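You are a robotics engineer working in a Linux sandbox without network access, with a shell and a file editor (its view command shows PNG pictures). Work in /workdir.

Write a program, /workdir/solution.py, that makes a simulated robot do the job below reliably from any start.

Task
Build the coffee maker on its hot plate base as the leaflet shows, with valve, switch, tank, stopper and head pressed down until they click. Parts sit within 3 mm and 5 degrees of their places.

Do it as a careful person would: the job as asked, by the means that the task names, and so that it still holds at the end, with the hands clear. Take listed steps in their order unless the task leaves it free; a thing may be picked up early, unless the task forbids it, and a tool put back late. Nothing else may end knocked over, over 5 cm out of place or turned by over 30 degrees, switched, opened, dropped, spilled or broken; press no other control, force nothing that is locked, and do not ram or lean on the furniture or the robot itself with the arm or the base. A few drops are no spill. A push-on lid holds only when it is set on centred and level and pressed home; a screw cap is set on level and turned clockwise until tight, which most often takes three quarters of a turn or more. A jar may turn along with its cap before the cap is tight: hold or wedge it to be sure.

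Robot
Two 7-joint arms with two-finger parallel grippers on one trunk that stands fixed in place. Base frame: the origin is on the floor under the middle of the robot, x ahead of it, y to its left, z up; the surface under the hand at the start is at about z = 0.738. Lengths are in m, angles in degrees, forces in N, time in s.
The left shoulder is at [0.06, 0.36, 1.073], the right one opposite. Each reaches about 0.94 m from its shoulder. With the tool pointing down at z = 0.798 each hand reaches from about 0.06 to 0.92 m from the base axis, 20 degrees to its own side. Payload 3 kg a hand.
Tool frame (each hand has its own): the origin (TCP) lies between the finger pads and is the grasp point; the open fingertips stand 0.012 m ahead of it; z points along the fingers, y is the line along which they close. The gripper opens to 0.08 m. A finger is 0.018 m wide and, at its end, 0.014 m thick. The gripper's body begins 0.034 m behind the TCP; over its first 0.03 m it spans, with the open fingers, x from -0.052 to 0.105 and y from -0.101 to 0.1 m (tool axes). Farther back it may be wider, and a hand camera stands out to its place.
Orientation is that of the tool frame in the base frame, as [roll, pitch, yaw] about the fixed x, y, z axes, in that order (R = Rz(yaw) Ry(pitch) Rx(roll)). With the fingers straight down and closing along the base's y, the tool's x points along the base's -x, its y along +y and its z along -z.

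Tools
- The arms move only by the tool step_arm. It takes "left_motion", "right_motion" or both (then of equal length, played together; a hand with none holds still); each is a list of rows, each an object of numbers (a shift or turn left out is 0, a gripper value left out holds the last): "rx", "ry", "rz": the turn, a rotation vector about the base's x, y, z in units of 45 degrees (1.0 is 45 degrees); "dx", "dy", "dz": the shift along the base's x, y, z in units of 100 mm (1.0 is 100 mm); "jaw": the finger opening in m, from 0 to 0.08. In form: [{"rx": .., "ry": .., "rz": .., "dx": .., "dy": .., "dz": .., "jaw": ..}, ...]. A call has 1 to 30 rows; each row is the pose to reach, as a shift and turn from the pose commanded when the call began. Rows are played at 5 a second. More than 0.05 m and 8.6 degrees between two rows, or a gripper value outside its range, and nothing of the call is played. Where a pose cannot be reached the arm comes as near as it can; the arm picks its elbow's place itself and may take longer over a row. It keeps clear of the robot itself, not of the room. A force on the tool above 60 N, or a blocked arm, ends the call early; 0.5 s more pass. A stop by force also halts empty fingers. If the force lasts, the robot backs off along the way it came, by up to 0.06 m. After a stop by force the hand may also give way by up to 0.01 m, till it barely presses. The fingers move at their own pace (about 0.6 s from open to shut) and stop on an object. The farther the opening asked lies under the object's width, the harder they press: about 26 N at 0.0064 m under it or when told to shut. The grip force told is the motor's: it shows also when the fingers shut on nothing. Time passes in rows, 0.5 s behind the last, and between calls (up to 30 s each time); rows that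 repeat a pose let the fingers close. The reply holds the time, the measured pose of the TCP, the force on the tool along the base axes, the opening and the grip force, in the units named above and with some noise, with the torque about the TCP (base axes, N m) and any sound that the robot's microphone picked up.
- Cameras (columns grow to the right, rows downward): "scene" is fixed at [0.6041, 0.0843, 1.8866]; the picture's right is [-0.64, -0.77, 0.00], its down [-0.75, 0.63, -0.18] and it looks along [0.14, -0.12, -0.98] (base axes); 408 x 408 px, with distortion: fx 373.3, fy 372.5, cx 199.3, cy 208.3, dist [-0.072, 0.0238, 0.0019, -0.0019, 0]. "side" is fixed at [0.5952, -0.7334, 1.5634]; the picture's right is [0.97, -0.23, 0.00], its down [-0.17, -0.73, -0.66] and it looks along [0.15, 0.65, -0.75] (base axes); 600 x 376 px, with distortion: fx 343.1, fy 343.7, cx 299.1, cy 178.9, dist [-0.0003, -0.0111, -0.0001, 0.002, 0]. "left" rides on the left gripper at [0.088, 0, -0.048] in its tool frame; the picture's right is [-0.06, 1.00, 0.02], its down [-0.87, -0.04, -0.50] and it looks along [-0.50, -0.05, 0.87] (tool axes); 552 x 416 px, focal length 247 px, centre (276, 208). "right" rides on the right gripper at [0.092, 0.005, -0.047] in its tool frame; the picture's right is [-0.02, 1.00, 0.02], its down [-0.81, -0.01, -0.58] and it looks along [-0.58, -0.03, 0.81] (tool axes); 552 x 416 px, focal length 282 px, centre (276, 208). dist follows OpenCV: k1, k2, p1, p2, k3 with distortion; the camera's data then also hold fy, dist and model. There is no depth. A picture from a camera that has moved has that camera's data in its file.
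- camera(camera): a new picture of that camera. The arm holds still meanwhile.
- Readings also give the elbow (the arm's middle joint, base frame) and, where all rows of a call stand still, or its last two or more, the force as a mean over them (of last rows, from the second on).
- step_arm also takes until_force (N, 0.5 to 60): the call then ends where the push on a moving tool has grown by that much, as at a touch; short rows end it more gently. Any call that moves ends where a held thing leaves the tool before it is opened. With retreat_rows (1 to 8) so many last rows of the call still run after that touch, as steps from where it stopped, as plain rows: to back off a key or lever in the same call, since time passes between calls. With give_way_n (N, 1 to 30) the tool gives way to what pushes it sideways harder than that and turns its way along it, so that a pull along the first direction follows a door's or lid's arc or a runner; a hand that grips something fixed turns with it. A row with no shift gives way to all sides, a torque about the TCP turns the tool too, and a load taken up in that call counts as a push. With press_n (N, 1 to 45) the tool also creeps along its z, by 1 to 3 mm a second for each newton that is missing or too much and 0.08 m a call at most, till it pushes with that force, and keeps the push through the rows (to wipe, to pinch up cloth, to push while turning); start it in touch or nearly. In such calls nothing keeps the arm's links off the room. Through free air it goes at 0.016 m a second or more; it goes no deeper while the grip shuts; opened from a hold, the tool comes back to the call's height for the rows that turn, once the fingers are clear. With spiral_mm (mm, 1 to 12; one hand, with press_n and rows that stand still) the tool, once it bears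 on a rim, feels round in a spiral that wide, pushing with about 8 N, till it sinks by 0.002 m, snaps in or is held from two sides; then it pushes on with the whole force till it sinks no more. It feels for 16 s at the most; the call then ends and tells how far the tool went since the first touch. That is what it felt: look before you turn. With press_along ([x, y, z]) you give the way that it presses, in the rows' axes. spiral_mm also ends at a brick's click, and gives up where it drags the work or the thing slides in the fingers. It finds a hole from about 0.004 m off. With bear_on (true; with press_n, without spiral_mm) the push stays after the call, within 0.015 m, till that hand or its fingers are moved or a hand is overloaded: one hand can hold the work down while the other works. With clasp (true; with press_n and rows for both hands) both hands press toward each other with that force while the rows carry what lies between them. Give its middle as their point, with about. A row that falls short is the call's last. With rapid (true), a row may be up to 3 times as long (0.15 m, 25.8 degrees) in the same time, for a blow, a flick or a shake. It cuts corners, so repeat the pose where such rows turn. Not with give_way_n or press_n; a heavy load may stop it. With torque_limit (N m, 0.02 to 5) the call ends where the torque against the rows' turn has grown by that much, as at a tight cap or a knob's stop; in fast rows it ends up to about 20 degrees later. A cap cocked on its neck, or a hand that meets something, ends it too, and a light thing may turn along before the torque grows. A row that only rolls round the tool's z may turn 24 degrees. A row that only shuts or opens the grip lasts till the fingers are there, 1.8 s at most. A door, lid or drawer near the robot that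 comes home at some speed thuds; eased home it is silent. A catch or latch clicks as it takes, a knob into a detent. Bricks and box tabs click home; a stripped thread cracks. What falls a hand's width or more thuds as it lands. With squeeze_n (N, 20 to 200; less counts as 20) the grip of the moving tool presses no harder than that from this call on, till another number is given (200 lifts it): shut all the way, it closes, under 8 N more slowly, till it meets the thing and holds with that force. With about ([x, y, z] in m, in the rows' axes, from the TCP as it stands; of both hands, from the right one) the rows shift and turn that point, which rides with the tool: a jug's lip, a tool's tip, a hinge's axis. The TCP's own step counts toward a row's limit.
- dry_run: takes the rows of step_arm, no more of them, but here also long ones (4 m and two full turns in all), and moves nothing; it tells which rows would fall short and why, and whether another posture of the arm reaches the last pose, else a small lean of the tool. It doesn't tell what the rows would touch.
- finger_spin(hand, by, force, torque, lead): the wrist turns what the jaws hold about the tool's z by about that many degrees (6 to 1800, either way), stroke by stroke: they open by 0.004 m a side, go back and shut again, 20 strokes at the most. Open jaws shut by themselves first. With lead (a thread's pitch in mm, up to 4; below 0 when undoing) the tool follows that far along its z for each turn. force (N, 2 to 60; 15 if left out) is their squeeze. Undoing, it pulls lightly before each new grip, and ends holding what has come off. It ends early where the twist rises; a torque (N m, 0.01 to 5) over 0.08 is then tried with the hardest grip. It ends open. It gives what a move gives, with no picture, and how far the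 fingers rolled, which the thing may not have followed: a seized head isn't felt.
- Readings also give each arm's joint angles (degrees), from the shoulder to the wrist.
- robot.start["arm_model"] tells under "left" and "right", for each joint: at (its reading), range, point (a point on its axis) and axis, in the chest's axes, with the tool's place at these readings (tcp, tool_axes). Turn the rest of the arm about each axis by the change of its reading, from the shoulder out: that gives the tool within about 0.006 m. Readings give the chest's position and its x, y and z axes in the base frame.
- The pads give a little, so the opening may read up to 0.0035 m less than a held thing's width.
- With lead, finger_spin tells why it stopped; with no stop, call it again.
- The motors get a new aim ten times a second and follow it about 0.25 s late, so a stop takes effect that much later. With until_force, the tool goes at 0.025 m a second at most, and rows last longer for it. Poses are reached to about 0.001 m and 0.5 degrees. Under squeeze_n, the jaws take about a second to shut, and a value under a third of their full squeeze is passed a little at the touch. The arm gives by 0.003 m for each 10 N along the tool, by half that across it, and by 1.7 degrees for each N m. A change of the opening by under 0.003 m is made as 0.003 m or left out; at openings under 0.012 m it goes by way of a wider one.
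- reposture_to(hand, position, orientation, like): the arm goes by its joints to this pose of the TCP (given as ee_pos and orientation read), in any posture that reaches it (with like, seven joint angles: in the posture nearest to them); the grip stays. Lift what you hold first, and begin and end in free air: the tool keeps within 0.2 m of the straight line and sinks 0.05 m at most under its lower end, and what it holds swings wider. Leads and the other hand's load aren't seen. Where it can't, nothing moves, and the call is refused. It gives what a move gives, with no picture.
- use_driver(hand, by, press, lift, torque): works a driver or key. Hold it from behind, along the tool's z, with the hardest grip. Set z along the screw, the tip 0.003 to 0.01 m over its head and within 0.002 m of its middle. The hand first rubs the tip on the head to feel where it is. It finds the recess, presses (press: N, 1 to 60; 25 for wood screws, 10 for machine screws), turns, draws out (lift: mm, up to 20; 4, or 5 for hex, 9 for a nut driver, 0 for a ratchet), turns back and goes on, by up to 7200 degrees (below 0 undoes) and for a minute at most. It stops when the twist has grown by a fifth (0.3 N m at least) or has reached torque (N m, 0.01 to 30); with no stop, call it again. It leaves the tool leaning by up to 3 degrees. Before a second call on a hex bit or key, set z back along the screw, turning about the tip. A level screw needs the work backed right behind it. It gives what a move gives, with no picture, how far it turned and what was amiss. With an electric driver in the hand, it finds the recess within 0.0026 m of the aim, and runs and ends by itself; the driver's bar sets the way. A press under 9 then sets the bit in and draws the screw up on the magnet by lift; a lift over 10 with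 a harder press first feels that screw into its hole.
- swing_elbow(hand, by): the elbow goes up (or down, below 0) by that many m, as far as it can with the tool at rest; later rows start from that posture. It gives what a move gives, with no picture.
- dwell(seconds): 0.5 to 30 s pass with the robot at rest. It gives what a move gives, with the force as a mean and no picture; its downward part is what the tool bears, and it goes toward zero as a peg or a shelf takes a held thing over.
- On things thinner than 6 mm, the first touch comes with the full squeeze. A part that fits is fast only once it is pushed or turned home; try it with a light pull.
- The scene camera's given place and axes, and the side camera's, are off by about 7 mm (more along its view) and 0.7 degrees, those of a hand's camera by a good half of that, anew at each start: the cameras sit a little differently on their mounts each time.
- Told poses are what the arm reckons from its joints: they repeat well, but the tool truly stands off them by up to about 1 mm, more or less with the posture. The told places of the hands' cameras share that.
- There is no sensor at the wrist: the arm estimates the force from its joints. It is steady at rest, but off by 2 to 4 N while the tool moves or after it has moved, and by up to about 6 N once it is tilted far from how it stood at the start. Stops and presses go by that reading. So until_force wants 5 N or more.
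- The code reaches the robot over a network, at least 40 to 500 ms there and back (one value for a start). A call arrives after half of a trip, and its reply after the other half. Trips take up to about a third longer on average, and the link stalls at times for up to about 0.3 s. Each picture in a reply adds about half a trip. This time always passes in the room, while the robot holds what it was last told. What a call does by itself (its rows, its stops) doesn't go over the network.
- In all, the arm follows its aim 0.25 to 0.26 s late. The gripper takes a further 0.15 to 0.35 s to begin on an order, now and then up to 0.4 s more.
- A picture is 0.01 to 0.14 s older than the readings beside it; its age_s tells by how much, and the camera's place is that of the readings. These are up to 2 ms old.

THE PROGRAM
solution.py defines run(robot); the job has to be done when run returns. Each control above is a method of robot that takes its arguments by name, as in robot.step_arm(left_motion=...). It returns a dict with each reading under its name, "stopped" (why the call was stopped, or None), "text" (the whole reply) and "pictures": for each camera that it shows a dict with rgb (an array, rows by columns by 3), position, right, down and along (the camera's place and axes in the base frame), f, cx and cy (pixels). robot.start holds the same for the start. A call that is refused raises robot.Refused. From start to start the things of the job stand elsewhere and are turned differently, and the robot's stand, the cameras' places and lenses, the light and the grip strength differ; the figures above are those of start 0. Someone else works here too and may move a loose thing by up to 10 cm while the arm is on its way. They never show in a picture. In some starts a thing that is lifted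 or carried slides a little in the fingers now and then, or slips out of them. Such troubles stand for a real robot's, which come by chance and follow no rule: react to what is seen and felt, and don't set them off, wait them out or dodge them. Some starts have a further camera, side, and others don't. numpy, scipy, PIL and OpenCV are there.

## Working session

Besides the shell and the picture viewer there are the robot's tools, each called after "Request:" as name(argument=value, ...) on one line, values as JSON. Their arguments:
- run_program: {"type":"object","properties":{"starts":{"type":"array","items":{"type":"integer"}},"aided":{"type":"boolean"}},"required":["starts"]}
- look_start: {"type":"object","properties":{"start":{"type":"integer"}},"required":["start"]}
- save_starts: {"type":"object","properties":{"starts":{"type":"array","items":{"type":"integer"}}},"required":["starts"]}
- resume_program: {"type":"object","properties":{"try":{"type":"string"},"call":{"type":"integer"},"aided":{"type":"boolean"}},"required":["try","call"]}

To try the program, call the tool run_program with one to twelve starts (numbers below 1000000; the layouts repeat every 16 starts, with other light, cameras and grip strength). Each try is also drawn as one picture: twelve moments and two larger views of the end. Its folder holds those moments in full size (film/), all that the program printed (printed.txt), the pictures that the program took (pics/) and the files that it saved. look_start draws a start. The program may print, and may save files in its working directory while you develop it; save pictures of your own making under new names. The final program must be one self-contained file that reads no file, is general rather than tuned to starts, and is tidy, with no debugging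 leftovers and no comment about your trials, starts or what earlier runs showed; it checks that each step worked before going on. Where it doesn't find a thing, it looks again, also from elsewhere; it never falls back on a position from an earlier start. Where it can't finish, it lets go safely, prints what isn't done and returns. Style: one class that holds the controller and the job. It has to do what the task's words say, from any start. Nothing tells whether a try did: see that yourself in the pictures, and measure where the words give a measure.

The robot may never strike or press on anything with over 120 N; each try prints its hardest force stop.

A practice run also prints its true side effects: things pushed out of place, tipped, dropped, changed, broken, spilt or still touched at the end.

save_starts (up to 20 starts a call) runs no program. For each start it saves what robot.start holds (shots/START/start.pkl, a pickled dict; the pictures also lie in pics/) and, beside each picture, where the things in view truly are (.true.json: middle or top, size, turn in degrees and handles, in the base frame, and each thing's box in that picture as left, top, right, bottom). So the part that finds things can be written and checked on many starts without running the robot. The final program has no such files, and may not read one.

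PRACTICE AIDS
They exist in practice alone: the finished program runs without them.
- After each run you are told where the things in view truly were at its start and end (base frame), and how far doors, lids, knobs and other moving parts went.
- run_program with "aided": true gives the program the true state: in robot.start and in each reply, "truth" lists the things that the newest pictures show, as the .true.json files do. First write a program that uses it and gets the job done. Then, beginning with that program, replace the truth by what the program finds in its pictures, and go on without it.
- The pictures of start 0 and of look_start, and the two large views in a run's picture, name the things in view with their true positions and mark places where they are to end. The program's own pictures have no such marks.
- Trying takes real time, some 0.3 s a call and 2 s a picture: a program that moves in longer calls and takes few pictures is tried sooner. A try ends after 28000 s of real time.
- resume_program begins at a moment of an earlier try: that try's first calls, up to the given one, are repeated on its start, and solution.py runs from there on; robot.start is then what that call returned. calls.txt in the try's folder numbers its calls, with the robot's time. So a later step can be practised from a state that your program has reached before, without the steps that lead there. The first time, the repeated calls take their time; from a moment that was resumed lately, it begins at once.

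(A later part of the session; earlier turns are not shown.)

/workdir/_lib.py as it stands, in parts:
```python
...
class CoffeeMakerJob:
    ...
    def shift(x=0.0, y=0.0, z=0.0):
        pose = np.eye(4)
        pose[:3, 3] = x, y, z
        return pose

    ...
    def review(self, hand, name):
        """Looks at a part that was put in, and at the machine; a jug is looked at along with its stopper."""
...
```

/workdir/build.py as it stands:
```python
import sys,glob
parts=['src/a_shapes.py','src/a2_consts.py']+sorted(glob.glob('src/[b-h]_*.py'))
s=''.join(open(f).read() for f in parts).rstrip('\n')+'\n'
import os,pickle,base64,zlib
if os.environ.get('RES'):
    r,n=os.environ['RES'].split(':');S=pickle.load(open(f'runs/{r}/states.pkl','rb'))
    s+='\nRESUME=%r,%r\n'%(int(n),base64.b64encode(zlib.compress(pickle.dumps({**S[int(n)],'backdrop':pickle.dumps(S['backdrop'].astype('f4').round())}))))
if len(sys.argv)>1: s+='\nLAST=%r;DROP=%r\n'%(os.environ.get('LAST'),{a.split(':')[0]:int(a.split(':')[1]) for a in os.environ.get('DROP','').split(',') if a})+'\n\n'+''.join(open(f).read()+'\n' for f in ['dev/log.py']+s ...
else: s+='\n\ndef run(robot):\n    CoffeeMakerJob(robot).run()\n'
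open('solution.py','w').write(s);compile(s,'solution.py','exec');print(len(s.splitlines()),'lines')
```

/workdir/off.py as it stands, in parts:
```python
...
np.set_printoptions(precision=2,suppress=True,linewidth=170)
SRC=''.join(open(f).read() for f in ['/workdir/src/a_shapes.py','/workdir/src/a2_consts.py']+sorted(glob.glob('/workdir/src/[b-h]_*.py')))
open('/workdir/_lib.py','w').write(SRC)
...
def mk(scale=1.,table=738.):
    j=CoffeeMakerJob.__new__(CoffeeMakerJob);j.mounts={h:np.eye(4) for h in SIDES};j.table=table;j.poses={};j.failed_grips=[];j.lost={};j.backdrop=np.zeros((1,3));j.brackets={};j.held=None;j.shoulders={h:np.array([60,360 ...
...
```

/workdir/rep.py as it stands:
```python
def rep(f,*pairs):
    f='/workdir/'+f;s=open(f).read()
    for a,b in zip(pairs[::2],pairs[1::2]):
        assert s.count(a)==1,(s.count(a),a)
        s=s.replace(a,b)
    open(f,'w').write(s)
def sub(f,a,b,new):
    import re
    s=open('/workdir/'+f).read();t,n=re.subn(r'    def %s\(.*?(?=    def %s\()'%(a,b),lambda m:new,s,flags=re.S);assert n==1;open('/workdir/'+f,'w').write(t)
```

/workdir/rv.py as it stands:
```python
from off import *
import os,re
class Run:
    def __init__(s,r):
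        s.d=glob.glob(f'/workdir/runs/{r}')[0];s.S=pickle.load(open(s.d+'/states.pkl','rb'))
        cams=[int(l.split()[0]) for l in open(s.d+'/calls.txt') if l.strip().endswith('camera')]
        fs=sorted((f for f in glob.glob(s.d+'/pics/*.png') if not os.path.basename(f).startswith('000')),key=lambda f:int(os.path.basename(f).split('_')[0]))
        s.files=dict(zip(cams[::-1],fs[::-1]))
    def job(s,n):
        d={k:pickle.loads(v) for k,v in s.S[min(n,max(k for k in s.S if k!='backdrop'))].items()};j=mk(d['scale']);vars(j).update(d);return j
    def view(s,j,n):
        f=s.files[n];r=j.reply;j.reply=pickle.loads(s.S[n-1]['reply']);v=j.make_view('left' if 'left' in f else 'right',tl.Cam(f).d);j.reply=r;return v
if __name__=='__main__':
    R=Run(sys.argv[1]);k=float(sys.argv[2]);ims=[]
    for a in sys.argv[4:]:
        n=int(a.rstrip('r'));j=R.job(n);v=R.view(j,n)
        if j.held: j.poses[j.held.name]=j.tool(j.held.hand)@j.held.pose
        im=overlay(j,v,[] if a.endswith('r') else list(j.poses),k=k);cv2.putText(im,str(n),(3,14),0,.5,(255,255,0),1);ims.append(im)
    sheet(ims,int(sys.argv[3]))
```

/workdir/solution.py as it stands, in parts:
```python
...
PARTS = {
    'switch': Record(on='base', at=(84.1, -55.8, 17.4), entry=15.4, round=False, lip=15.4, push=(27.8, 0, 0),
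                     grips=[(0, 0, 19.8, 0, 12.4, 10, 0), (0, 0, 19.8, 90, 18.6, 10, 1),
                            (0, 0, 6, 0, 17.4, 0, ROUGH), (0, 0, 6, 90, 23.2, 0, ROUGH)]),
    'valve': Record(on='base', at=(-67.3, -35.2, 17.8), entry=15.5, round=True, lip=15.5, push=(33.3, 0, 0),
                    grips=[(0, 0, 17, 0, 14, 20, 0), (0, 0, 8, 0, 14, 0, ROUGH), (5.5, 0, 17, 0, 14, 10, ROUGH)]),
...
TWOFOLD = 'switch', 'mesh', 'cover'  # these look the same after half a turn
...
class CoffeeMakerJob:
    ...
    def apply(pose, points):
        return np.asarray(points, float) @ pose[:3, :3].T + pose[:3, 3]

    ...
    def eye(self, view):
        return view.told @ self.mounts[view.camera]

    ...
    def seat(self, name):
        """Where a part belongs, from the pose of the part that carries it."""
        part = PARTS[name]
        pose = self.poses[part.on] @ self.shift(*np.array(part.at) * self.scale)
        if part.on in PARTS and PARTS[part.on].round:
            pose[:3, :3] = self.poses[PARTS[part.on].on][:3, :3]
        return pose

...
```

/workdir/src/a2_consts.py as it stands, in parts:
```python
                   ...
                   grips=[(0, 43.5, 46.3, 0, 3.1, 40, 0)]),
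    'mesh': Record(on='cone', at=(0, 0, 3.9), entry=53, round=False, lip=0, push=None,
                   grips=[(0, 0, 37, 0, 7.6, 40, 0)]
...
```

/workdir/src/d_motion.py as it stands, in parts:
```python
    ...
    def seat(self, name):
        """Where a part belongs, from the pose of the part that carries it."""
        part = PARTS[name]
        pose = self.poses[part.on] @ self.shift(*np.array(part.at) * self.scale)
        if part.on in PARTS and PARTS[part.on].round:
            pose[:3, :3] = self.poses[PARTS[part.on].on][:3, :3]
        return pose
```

Request:
run_program(starts=[200,201,202,203])

```text
start 200: the program ran to its end; ended at 710 s after 369 calls; force stops 0; side effects: none; picture: runs/037_start200/film.png
truly, at the start (base frame, m): hot plate base middle [0.7, 0.089, 0.764], turned -89.0 degrees; riser tube middle [0.862, 0.118, 0.849], turned -85.0 degrees; steel jug middle [0.795, -0.136, 0.791], turned -102.0 degrees; filter cone middle [0.904, -0.251, 0.773], turned -122.0 degrees; mesh filter middle [0.686, -0.323, 0.771], turned -65.0 degrees; spray arm middle [0.607, -0.131, 0.752], turned -93.0 degrees; top cover middle [0.589, 0.45, 0.757], turned -87.0 degrees; inlet valve middle [0.592, 0.285, 0.764], turned -85.0 degrees; rocker switch middle [0.702, -0.095, 0.758], turned -70.0 degrees; water tank middle [0.81, 0.279, 0.823], turned -103.0 degrees; jug stopper middle [0.706, -0.174, 0.756], turned -63.0 degrees; brew head middle [0.799, 0.479, 0.768], turned -109.0 degrees
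truly, at the end (base frame, m): hot plate base middle [0.7, 0.089, 0.764], turned -89.0 degrees; riser tube middle [0.699, 0.158, 0.864], turned -146.0 degrees; steel jug middle [0.7, 0.029, 0.828], turned -89.0 degrees; filter cone middle [0.701, 0.05, 0.925], turned -133.0 degrees; mesh filter middle [0.701, 0.051, 0.927], turned -89.0 degrees; spray arm middle [0.7, 0.101, 0.963], turned -89.0 degrees; top cover middle [0.701, 0.091, 0.981], turned -89.0 degrees; inlet valve middle [0.663, 0.157, 0.779], turned -81.0 degrees; rocker switch middle [0.645, 0.004, 0.776], turned -89.0 degrees; water tank middle [0.699, 0.158, 0.857], turned -89.0 degrees; jug stopper middle [0.7, 0.05, 0.878], turned 43.0 degrees; brew head middle [0.7, 0.091, 0.951], turned -89.0 degrees
The coffee maker is built.

start 201: the program ran to its end; ended at 904 s after 422 calls; force stops 0; side effects: none; picture: runs/037_start201/film.png
truly, at the start (base frame, m): hot plate base middle [0.652, 0.119, 0.756], turned -75.0 degrees; riser tube middle [0.859, 0.14, 0.837], turned -82.0 degrees; steel jug middle [0.789, -0.099, 0.781], turned -67.0 degrees; filter cone middle [0.782, -0.248, 0.764], turned -48.0 degrees; mesh filter middle [0.667, -0.274, 0.762], turned -68.0 degrees; spray arm middle [0.609, -0.122, 0.744], turned -83.0 degrees; top cover middle [0.597, 0.47, 0.749], turned -92.0 degrees; inlet valve middle [0.579, 0.291, 0.755], turned -82.0 degrees; rocker switch middle [0.731, 0.005, 0.75], turned -83.0 degrees; water tank middle [0.689, 0.293, 0.812], turned -95.0 degrees; jug stopper middle [0.711, -0.16, 0.747], turned -85.0 degrees; brew head middle [0.832, 0.498, 0.759], turned -84.0 degrees
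truly, at the end (base frame, m): hot plate base middle [0.653, 0.119, 0.756], turned -75.0 degrees; riser tube middle [0.636, 0.182, 0.851], turned -156.0 degrees; steel jug middle [0.667, 0.065, 0.816], turned -75.0 degrees; filter cone middle [0.663, 0.084, 0.91], turned -3.0 degrees; mesh filter middle [0.664, 0.085, 0.912], turned -75.0 degrees; spray arm middle [0.65, 0.131, 0.946], turned -75.0 degrees; top cover middle [0.653, 0.12, 0.964], turned -75.0 degrees; inlet valve middle [0.603, 0.174, 0.769], turned -97.0 degrees; rocker switch middle [0.621, 0.027, 0.767], turned -75.0 degrees; water tank middle [0.636, 0.183, 0.845], turned -75.0 degrees; jug stopper middle [0.662, 0.084, 0.865], turned 140.0 degrees; brew head middle [0.652, 0.121, 0.935], turned -75.0 degrees
The coffee maker is built.

start 202: the program ran to its end; ended at 698 s after 394 calls; force stops 1, the hardest at 60 N; side effects: none; picture: runs/037_start202/film.png
truly, at the start (base frame, m): hot plate base middle [0.651, 0.054, 0.755], turned -90.0 degrees; riser tube middle [0.857, 0.046, 0.839], turned -89.0 degrees; steel jug middle [0.776, -0.159, 0.782], turned -79.0 degrees; filter cone middle [0.761, -0.333, 0.764], turned -75.0 degrees; mesh filter middle [0.619, -0.365, 0.762], turned -122.0 degrees; spray arm middle [0.578, -0.161, 0.743], turned -96.0 degrees; top cover middle [0.638, 0.444, 0.748], turned -92.0 degrees; inlet valve middle [0.599, 0.231, 0.755], turned -89.0 degrees; rocker switch middle [0.625, -0.11, 0.749], turned -105.0 degrees; water tank middle [0.746, 0.216, 0.813], turned -84.0 degrees; jug stopper middle [0.672, -0.2, 0.747], turned -72.0 degrees; brew head middle [0.806, 0.463, 0.759], turned -90.0 degrees; leaflet middle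 [0.96, -0.297, 0.865], turned -88.0 degrees
truly, at the end (base frame, m): hot plate base middle [0.65, 0.055, 0.755], turned -89.0 degrees; riser tube middle [0.649, 0.122, 0.854], turned -150.0 degrees; steel jug middle [0.651, -0.005, 0.818], turned -90.0 degrees; filter cone middle [0.651, 0.016, 0.914], turned -46.0 degrees; mesh filter middle [0.651, 0.016, 0.916], turned -88.0 degrees; spray arm middle [0.651, 0.066, 0.952], turned -89.0 degrees; top cover middle [0.651, 0.056, 0.969], turned -89.0 degrees; inlet valve middle [0.614, 0.121, 0.77], turned -73.0 degrees; rocker switch middle [0.596, -0.03, 0.767], turned -88.0 degrees; water tank middle [0.649, 0.122, 0.847], turned -89.0 degrees; jug stopper middle [0.651, 0.015, 0.868], turned 19.0 degrees; brew head middle [0.65, 0.056, 0.94], turned -89.0 degrees
jug: the jug is not where it was
The coffee maker is built.

start 203: the program ran to its end; ended at 726 s after 382 calls; force stops 0; side effects: none; picture: runs/037_start203/film.png
truly, at the start (base frame, m): hot plate base middle [0.742, 0.036, 0.762], turned -80.0 degrees; riser tube middle [0.871, 0.014, 0.847], turned -92.0 degrees; steel jug middle [0.808, -0.172, 0.789], turned -113.0 degrees; filter cone middle [0.588, -0.397, 0.771], turned -115.0 degrees; mesh filter middle [0.772, -0.354, 0.769], turned -109.0 degrees; spray arm middle [0.588, -0.121, 0.75], turned -89.0 degrees; top cover middle [0.664, 0.398, 0.755], turned -86.0 degrees; inlet valve middle [0.623, 0.213, 0.762], turned -92.0 degrees; rocker switch middle [0.717, -0.109, 0.756], turned -79.0 degrees; water tank middle [0.734, 0.223, 0.821], turned -106.0 degrees; jug stopper middle [0.677, -0.192, 0.753], turned -78.0 degrees; brew head middle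 [0.888, 0.368, 0.766], turned -73.0 degrees
truly, at the end (base frame, m): hot plate base middle [0.742, 0.035, 0.762], turned -80.0 degrees; riser tube middle [0.731, 0.103, 0.862], turned -173.0 degrees; steel jug middle [0.752, -0.025, 0.826], turned -80.0 degrees; filter cone middle [0.75, -0.003, 0.924], turned 151.0 degrees; mesh filter middle [0.75, -0.003, 0.926], turned -80.0 degrees; spray arm middle [0.74, 0.047, 0.962], turned -80.0 degrees; top cover middle [0.742, 0.037, 0.98], turned -80.0 degrees; inlet valve middle [0.696, 0.097, 0.778], turned -38.0 degrees; rocker switch middle [0.701, -0.059, 0.774], turned -80.0 degrees; water tank middle [0.731, 0.103, 0.855], turned -80.0 degrees; jug stopper middle [0.748, -0.005, 0.877], turned -98.0 degrees; brew head middle [0.742, 0.037, 0.95], turned -80.0 degrees
The coffee maker is built.
```

```bash
cd /workdir && export OMP_NUM_THREADS=1; md5sum solution.py; ls runs | tail -5; cat > chk.py <<'E'
# chk.py [starts] : offsets of the reported true end places (ends.txt, mm) from the seats on the base
from off import *
from scipy.optimize import least_squares
N='base tube jug cone mesh arm cover valve switch tank stopper head'.split();j=mk()
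j.poses={'base':np.eye(4)}
for m in PARTS: j.poses[m]=j.seat(m)
C=np.array([j.apply(j.poses[n],j.models[n].centre) for n in N]);C-=C[0]
for l in open('ends.txt'):
    s,r=l.split(':')
    if sys.argv[1:] and s not in sys.argv[1:]: continue
    R=[[float(x) for x in p.split()] for p in r.split(';')];P=np.array([p[:3] for p in R]);yaw=R[0][3]
    loc=j.apply(j.turn(z=-yaw),P-P[0]);k=(loc*C).sum()/(C*C).sum();e=loc-k*C;d=np.linalg.norm(e,axis=1)
    turn=max(abs((p[3]-yaw+180)%360-180) if n not in TWOFOLD else abs((p[3]-yaw+90)%180-90) for n,p in zip(N,R) if len(p)>3)
    print(s,'size %.3f'%k,'worst',*['%s %.1f'%(N[i],d[i]) for i in np.argsort(-d)[:3]],'| height %.1f'%abs(e[:,2]).max(),'| turn %.0f'%turn)
E
cat > ends.txt <<'E'
200: 700 89 764 -89;699 158 864;700 29 828 -89;701 50 925;701 51 927 -89;700 101 963 -89;701 91 981 -89;663 157 779;645 4 776 -89;699 158 857 -89;700 50 878;700 91 951 -89
201: 653 119 756 -75;636 182 851;667 65 816 -75;663 84 910;664 85 912 -75;650 131 946 -75;653 120 964 -75;603 174 769;621 27 767 -75;636 183 845 -75;662 84 865;652 121 935 -75
202: 650 55 755 -89;649 122 854;651 -5 818 -90;651 16 914;651 16 916 -88;651 66 952 -89;651 56 969 -89;614 121 770;596 -30 767 -88;649 122 847 -89;651 15 868;650 56 940 -89
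203: 742 35 762 -80;731 103 862;752 -25 826 -80;750 -3 924;750 -3 926 -80;740 47 962 -80;742 37 980 -80;696 97 778;701 -59 774 -80;731 103 855 -80;748 -5 877;742 37 950 -80
E
python3 chk.py; head -5 runs/037_start202/calls.txt
```

```text
7e2e27a7ad101688a99eff6b2e79d994  solution.py
036_start154
037_start200
037_start201
037_start202
037_start203
200 size 1.014 worst mesh 1.9 stopper 1.3 switch 1.3 | height 0.8 | turn 0
201 size 0.969 worst mesh 3.0 stopper 2.1 cone 1.8 | height 1.0 | turn 0
202 size 1.002 worst arm 1.5 valve 1.2 cover 1.1 | height 0.7 | turn 1
203 size 1.019 worst valve 1.9 cone 1.8 mesh 1.8 | height 1.3 | turn 0
1 2.2 s step_arm
2 3.0 s reposture_to
3 5.6 s step_arm
4 6.5 s reposture_to
5 9.7 s step_arm
```

View /workdir/runs/037_start202/film.png

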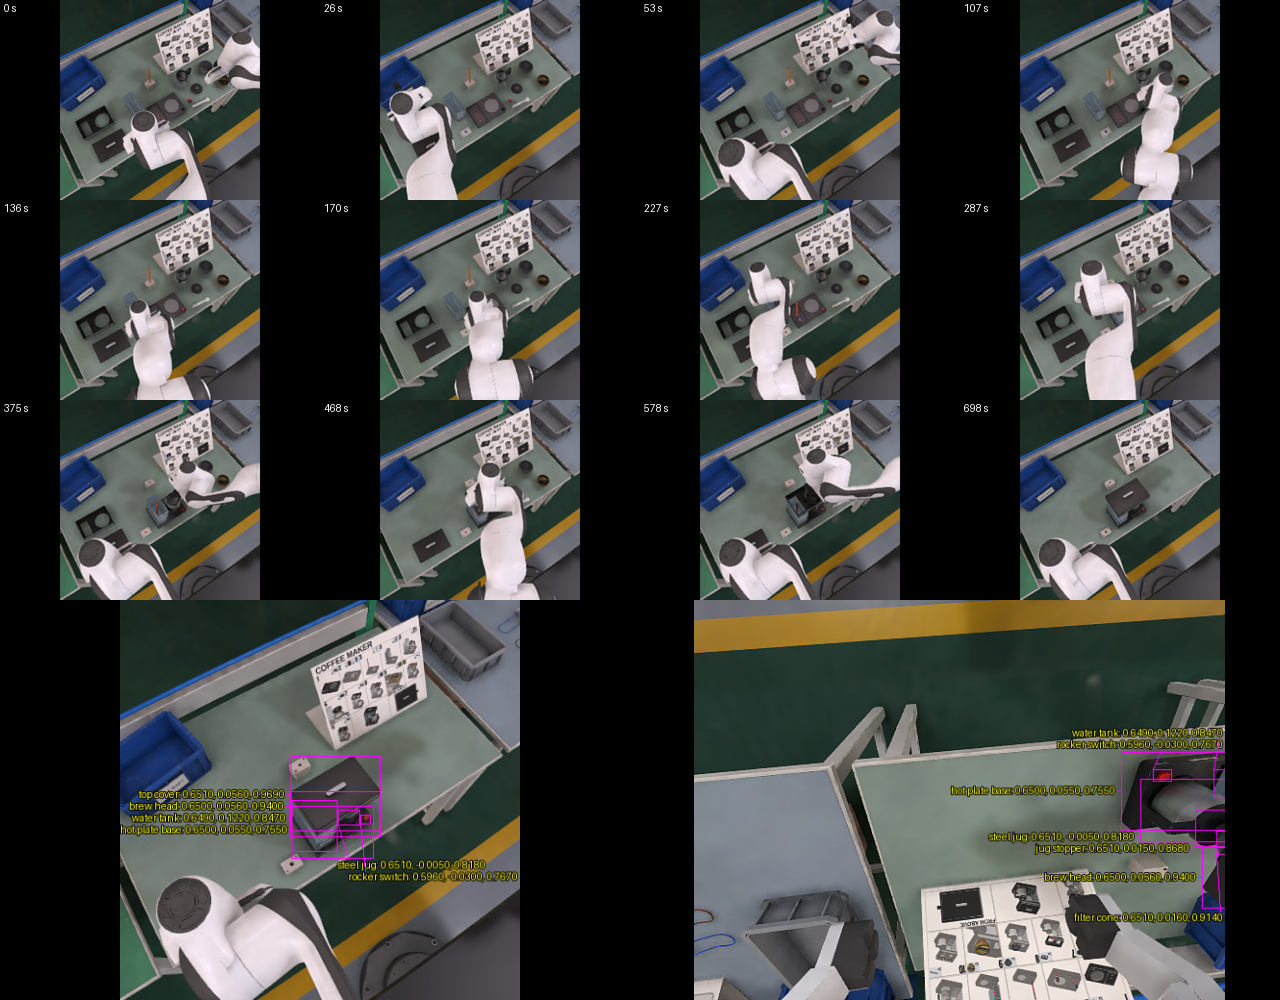

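```bash
cd /workdir && export OMP_NUM_THREADS=1; for d in runs/036* runs/028* runs/020* runs/029*; do grep -H "review mesh\|nudge mesh\|review cone\|nudge cone" $d/log.txt | sed 's/runs.//;s/.log.txt:>//;s/False//' ; done | cut -c5-110
```

```text
start144 301 review cone [-0.0 0.6 0.5 -0.4 -0.7 0.0] true [0.2 1.0 -0.4 0.0 0.0] 
start144 327 review mesh [-0.0 0.4 0.6 -0.1 0.1 -0.3] true [-0.6 0.5 -0.4 0.0 0.0] 
start145 314 review cone [0.1 0.6 0.6 -0.7 -0.2 -0.6] true [-0.9 0.5 0.3 0.0 0.0] 
start145 362 review mesh [0.4 -0.2 0.4 0.0 -0.4 -0.0] true [0.4 1.1 0.3 0.0 0.0] 
start146 391 review cone [-0.2 0.6 1.1 0.2 -0.1 0.1] true [-1.0 0.8 0.8 0.0 0.0] 
start146 435 review mesh [1.3 -0.2 2.7 0.2 0.2 -0.5] true [-0.5 1.6 0.8 0.0 0.0] 
start146 461 review mesh [-0.7 -0.9 1.8 -0.1 0.0 -0.1] true [-1.0 0.8 0.8 0.0 0.0] 
start147 339 review cone [-0.6 -0.2 -0.1 -0.7 -0.8 -0.1] true [-0.9 -0.3 0.6 0.0 0.0] 
start147 365 review mesh [-0.7 -0.0 0.6 -0.1 0.2 0.3] true [-2.8 -0.8 0.6 0.0 0.0] 
start148 353 review cone [-0.4 0.0 0.2 -0.8 0.3 -0.0] true [-0.5 -0.3 0.1 0.0 0.0] 
start148 379 review mesh [-0.4 -0.9 0.4 0.2 0.2 -0.7] true [-0.7 -1.3 0.1 0.0 -1.0] 
start150 295 review cone [0.1 -0.3 0.4 -0.8 -0.1 0.3] true [-0.7 -0.0 1.2 0.0 0.0] 
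start150 321 review mesh [0.8 -0.5 0.8 0.1 0.0 -1.0] true [0.5 -0.9 1.1 0.0 0.0] 
start152 301 review cone [-0.8 1.5 -0.6 -0.1 -0.1 0.1] true [-0.6 1.3 1.2 0.0 0.0] 
start152 301 nudge cone
start152 322 review cone [-0.8 0.3 -0.2 -0.8 0.5 0.1] true [-0.6 0.3 1.2 0.0 0.0] 
start152 350 review mesh [-0.8 0.1 0.8 0.2 0.0 -0.2] true [-1.6 0.3 1.1 0.0 1.0] 
start154 296 review cone [-0.5 -0.8 0.1 -0.2 -0.2 0.1] true [-1.2 -1.0 0.8 0.0 0.0] 
start154 322 review mesh [-0.3 -1.2 0.8 0.2 0.2 0.6] true [-1.2 -2.0 0.7 0.0 1.0] 
start123 290 review cone [-0.4 0.1 0.4 -1.4 -0.3 -0.3] true [-1.4 0.3 0.2 0.0 0.0] 
start123 316 review mesh [0.1 1.0 0.5 0.1 0.3 -1.0] true [-1.3 1.3 0.1 0.0 -1.0] 
start124 316 review cone [-0.1 0.0 1.1 -0.9 -0.1 0.1] true [-0.2 1.0 1.8 0.0 0.0] 
start124 343 review mesh [-0.1 -0.5 1.4 0.0 -0.1 -0.2] true [-1.1 0.8 1.6 0.0 1.0] 
start125 288 review cone [0.6 0.5 0.6 -0.6 -0.7 -0.0] true [-0.2 -0.4 0.6 0.0 0.0] 
start125 314 review mesh [0.2 -1.0 0.9 0.2 -0.1 -0.3] true [-1.2 -0.7 0.6 0.0 -1.0] 
start126 315 review cone [-0.2 0.7 0.7 -0.6 -0.5 -0.1] true [-0.7 0.7 0.1 0.0 0.0] 
start126 341 review mesh [0.2 0.3 1.0 0.0 -0.0 -0.1] true [-0.7 0.7 -0.1 0.0 0.0] 
start127 302 review cone [0.1 0.6 0.3 -0.7 -0.2 0.3] true [-0.3 -0.1 -0.4 0.0 0.0] 
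start127 328 review mesh [-0.1 -0.0 0.2 0.3 0.1 0.0] true [-0.3 -0.1 -0.4 0.0 0.0] 
start115 341 review cone [-0.5 0.3 0.6 -0.6 -0.3 -0.1] true [-0.3 1.8 0.6 0.0 0.0] 
start115 366 review mesh [-0.1 0.1 0.8 0.1 0.0 0.6] true [-1.1 0.6 0.6 0.0 1.0] 
start116 317 review cone [-0.3 0.1 0.2 -1.0 -0.2 0.1] true [-1.5 0.5 -0.2 0.0 0.0] 
start116 342 review mesh [0.0 0.4 0.6 0.1 -0.1 -0.2] true [-1.5 0.5 -0.2 0.0 1.0] 
start117 308 review cone [0.1 1.8 6.4 1.6 0.0 -0.5] true [-0.2 3.6 6.6 8.0 0.0] 
start117 335 review cone [-0.4 0.8 -0.0 -0.9 -0.0 0.2] true [-0.5 0.5 -0.4 0.0 0.0] 
start117 379 review mesh [-0.6 -1.0 -0.1 0.2 0.2 -0.9] true [-1.4 0.2 -0.6 0.0 0.0] 
start119 293 review cone [-0.5 0.5 1.0 -0.7 -0.8 0.1] true [-0.4 0.3 0.4 0.0 0.0] 
start119 376 review mesh [0.1 -0.7 0.7 0.3 0.1 0.2] true [-0.4 -0.7 0.3 0.0 0.0] 
start130 335 review cone [0.1 0.4 0.1 -0.9 -0.1 0.1] true [-0.2 -0.5 1.1 0.0 0.0] 
start130 360 review mesh [0.6 0.3 0.4 0.0 -0.1 -0.9] true [0.4 0.3 1.1 0.0 0.0] 
start131 371 review cone [-0.0 0.5 0.7 -1.1 0.2 -0.0] true [-1.0 0.6 0.9 0.0 0.0] 
start131 417 review mesh [0.5 -0.7 1.2 0.2 -0.1 -0.7] true [-1.0 0.6 0.9 0.0 0.0] 
start132 424 review cone [-0.1 -0.0 0.0 -1.2 -0.1 0.2] true [-0.3 1.3 0.2 0.0 0.0] 
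start132 470 review mesh [-0.8 0.0 0.2 0.3 0.2 -0.5] true [-1.2 1.5 0.2 0.0 0.0] 
start133 379 review cone [-0.6 0.0 0.7 -0.4 -0.1 -0.1] true [-1.1 -0.8 -0.1 0.0 0.0] 
start133 425 review mesh [0.2 -0.1 0.9 0.2 0.2 -0.1] true [-1.3 0.2 -0.2 0.0 -1.0] 
```

```bash
cd /workdir && export OMP_NUM_THREADS=1; grep -n "'mesh': Record" src/a2_consts.py; python3 - <<'E'
from rep import *
if "on='cone'" in open('src/a2_consts.py').read():
    rep('src/a2_consts.py',"Record(on='cone', at=(0, 0, 3.9)","Record(on='head', at=(40.5, 0, -26.7)")
    rep('src/d_motion.py',"""        pose = self.poses[part.on] @ self.shift(*np.array(part.at) * self.scale)
        if part.on in PARTS and PARTS[part.on].round:
            pose[:3, :3] = self.poses[PARTS[part.on].on][:3, :3]
        return pose
""","""        return self.poses[part.on] @ self.shift(*np.array(part.at) * self.scale)
""")
E
cat > t31.py <<'E'
from rv import *
import re
name=sys.argv[1];E=[]
for d in sorted(sum([glob.glob(f'runs/{p}*') for p in sys.argv[2:]],[])):
    L=open(d+'/log.txt').read().split('\n');R=None
    for l in L:
        if l.startswith('>') and f' review {name} ' in l:
            n=int(l.split()[1]);a,b=[np.array(x.split(),float) for x in re.findall(r'\[(.*?)\]',l)]
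            if b[2]>3: continue
            R=R or Run(d[5:]);cams=[c for c in sorted(R.files) if c<=n][-2:]
            j=R.job(n-1);vs=[R.view(j,c) for c in cams];j.inspect=lambda *a:vs
            j.review('left',name);o=(inv(j.seat(name))@j.poses[name])[:3,3];on=PARTS[name].on
            h=(inv(j.seat(on))@j.poses[on])[:2,3] if on in PARTS else 0
            print(d[5:],n,'seen',o.round(1),'carrier',np.round(h,1),'true',b[:2]);E.append(np.r_[o[:2]-b[:2],o[:2]+h-b[:2]])
print(np.mean(E,0),np.std(E,0))
E
python3 t31.py mesh 036 028 020
```

```text
33:    'mesh': Record(on='cone', at=(0, 0, 3.9), entry=53, round=False, lip=0, push=None,
020_start115 366 seen [-0.5  0.6  0.8] carrier [-0.1  0.4] true [-1.1  0.6]
020_start116 342 seen [-0.7  0.8  0.6] carrier [0.1 0.6] true [-1.5  0.5]
020_start117 379 seen [-1.2 -0.2 -0.1] carrier [0.3 0. ] true [-1.4  0.2]
020_start119 376 seen [-1.   0.1  0.7] carrier [-0.3  0.3] true [-0.4 -0.7]
020_start130 360 seen [0.3 0.9 0.4] carrier [-0.1  0.8] true [0.4 0.3]
028_start123 316 seen [-0.5  1.7  0.5] carrier [0.2 0.1] true [-1.3  1.3]
028_start124 343 seen [-0.6  0.   1.4] carrier [-0.8 -0.3] true [-1.1  0.8]
028_start125 314 seen [-0.2 -0.4  0.9] carrier [ 0.2 -0.1] true [-1.2 -0.7]
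028_start126 341 seen [-0.4  0.7  1. ] carrier [0.2 0.5] true [-0.7  0.7]
028_start127 328 seen [-0.2  0.6  0.2] carrier [-0.4 -0.2] true [-0.3 -0.1]
036_start144 327 seen [-0.3  0.8  0.6] carrier [0.2 0.1] true [-0.6  0.5]
036_start145 362 seen [0.7 0.6 0.4] carrier [0.3 1.5] true [0.4 1.1]
036_start146 435 seen [1.  0.2 2.6] carrier [-0.1 -0. ] true [-0.5  1.6]
036_start146 461 seen [-0.3 -0.2  1.8] carrier [-0.1 -0.1] true [-1.   0.8]
036_start147 365 seen [-1.7 -0.   0.5] carrier [0.2 1.1] true [-2.8 -0.8]
036_start148 379 seen [-0.6 -1.   0.4] carrier [0.1 1.1] true [-0.7 -1.3]
036_start150 321 seen [ 1.1 -0.7  0.8] carrier [0.1 0.1] true [ 0.5 -0.9]
036_start152 350 seen [-2.   0.4  0.9] carrier [ 0.7 -0. ] true [-1.6  0.3]
036_start154 322 seen [-1.  -2.   0.8] carrier [0.1 0.7] true [-1.2 -2. ]
[0.43 0.04 0.48 0.39] [0.48 0.58 0.55 0.85]
```

```bash
cd /workdir; python3 build.py dev/x3.py
```

```text
1837 lines
```

Request:
run_program(starts=[201,154,202], aided=true)

```text
start 201: the program ran to its end; ended at 1044 s after 478 calls; force stops 0; side effects: none; picture: runs/038_start201/film.png
truly, at the start (base frame, m): hot plate base middle [0.652, 0.119, 0.756], turned -75.0 degrees; riser tube middle [0.859, 0.14, 0.837], turned -82.0 degrees; steel jug middle [0.789, -0.099, 0.781], turned -67.0 degrees; filter cone middle [0.782, -0.248, 0.764], turned -48.0 degrees; mesh filter middle [0.667, -0.274, 0.762], turned -68.0 degrees; spray arm middle [0.609, -0.122, 0.744], turned -83.0 degrees; top cover middle [0.597, 0.47, 0.749], turned -92.0 degrees; inlet valve middle [0.579, 0.291, 0.755], turned -82.0 degrees; rocker switch middle [0.731, 0.005, 0.75], turned -83.0 degrees; water tank middle [0.689, 0.293, 0.812], turned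 -95.0 degrees; jug stopper middle [0.711, -0.16, 0.747], turned -85.0 degrees; brew head middle [0.832, 0.498, 0.759], turned -84.0 degrees
truly, at the end (base frame, m): hot plate base middle [0.652, 0.12, 0.756], turned -75.0 degrees; riser tube middle [0.635, 0.183, 0.851], turned -156.0 degrees; steel jug middle [0.667, 0.065, 0.816], turned -74.0 degrees; filter cone middle [0.662, 0.084, 0.91], turned -3.0 degrees; mesh filter middle [0.662, 0.085, 0.912], turned -75.0 degrees; spray arm middle [0.649, 0.131, 0.946], turned -76.0 degrees; top cover middle [0.652, 0.121, 0.964], turned -75.0 degrees; inlet valve middle [0.602, 0.174, 0.77], turned -97.0 degrees; rocker switch middle [0.621, 0.027, 0.767], turned -75.0 degrees; water tank middle [0.635, 0.183, 0.845], turned -75.0 degrees; jug stopper middle [0.662, 0.084, 0.865], turned 141.0 degrees; brew head middle [0.652, 0.121, 0.935], turned -75.0 degrees
jug: the jug is not where it was
The coffee maker is built.

start 154: the program ran to its end; ended at 815 s after 444 calls; force stops 1, the hardest at 60 N; side effects: none; picture: runs/038_start154/film.png
truly, at the start (base frame, m): hot plate base middle [0.651, 0.054, 0.755], turned -90.0 degrees; riser tube middle [0.857, 0.046, 0.839], turned -89.0 degrees; steel jug middle [0.776, -0.159, 0.782], turned -79.0 degrees; filter cone middle [0.761, -0.333, 0.764], turned -75.0 degrees; mesh filter middle [0.619, -0.365, 0.762], turned -122.0 degrees; spray arm middle [0.578, -0.161, 0.743], turned -96.0 degrees; top cover middle [0.638, 0.444, 0.748], turned -92.0 degrees; inlet valve middle [0.599, 0.231, 0.755], turned -89.0 degrees; rocker switch middle [0.625, -0.11, 0.749], turned -105.0 degrees; water tank middle [0.746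, 0.216, 0.813], turned -84.0 degrees; jug stopper middle [0.672, -0.2, 0.747], turned -72.0 degrees; brew head middle [0.806, 0.463, 0.759], turned -90.0 degrees; leaflet middle [0.96, -0.297, 0.865], turned -88.0 degrees
truly, at the end (base frame, m): hot plate base middle [0.649, 0.056, 0.755], turned -90.0 degrees; riser tube middle [0.65, 0.123, 0.854], turned -152.0 degrees; steel jug middle [0.648, -0.003, 0.818], turned -90.0 degrees; filter cone middle [0.648, 0.018, 0.914], turned -24.0 degrees; mesh filter middle [0.649, 0.018, 0.916], turned -90.0 degrees; spray arm middle [0.65, 0.067, 0.952], turned -90.0 degrees; top cover middle [0.65, 0.057, 0.969], turned -90.0 degrees; inlet valve middle [0.615, 0.123, 0.77], turned -74.0 degrees; rocker switch middle [0.593, -0.028, 0.767], turned -91.0 degrees; water tank middle [0.65, 0.123, 0.847], turned -90.0 degrees; jug stopper middle [0.648, 0.018, 0.868], turned 18.0 degrees; brew head middle [0.649, 0.057, 0.94], turned -90.0 degrees
cone: stopped in row 9 (right hand): the held thing left the tool; the commanded pose is now the measured one
cone: the cone slipped out
cone: the grasp missed
The coffee maker is built.

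start 202: the program ran to its end; ended at 760 s after 424 calls; force stops 1, the hardest at 60 N; side effects: none; picture: runs/038_start202/film.png
truly, at the start (base frame, m): hot plate base middle [0.651, 0.054, 0.755], turned -90.0 degrees; riser tube middle [0.857, 0.046, 0.839], turned -89.0 degrees; steel jug middle [0.776, -0.159, 0.782], turned -79.0 degrees; filter cone middle [0.761, -0.333, 0.764], turned -75.0 degrees; mesh filter middle [0.619, -0.365, 0.762], turned -122.0 degrees; spray arm middle [0.578, -0.161, 0.743], turned -96.0 degrees; top cover middle [0.638, 0.444, 0.748], turned -92.0 degrees; inlet valve middle [0.599, 0.231, 0.755], turned -89.0 degrees; rocker switch middle [0.625, -0.11, 0.749], turned -105.0 degrees; water tank middle [0.746, 0.216, 0.813], turned -84.0 degrees; jug stopper middle [0.672, -0.2, 0.747], turned -72.0 degrees; brew head middle [0.806, 0.463, 0.759], turned -90.0 degrees; leaflet middle [0.96, -0.297, 0.865], turned -88.0 degrees
truly, at the end (base frame, m): hot plate base middle [0.651, 0.054, 0.755], turned -89.0 degrees; riser tube middle [0.65, 0.122, 0.854], turned -149.0 degrees; steel jug middle [0.652, -0.006, 0.818], turned -89.0 degrees; filter cone middle [0.652, 0.015, 0.914], turned -47.0 degrees; mesh filter middle [0.652, 0.014, 0.916], turned -89.0 degrees; spray arm middle [0.651, 0.066, 0.952], turned -89.0 degrees; top cover middle [0.652, 0.056, 0.969], turned -89.0 degrees; inlet valve middle [0.615, 0.121, 0.77], turned -74.0 degrees; rocker switch middle [0.597, -0.031, 0.767], turned -89.0 degrees; water tank middle [0.65, 0.121, 0.847], turned -89.0 degrees; jug stopper middle [0.651, 0.014, 0.868], turned 20.0 degrees; brew head middle [0.651, 0.055, 0.94],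 turned -89.0 degrees
cover: stopped in row 16 (left hand): the held thing left the tool; the commanded pose is now the measured one
cover: the cover slipped out
cover: stopped in row 4 (left hand): the held thing left the tool; the commanded pose is now the measured one
cover: the cover slipped out
The coffee maker is built.
```

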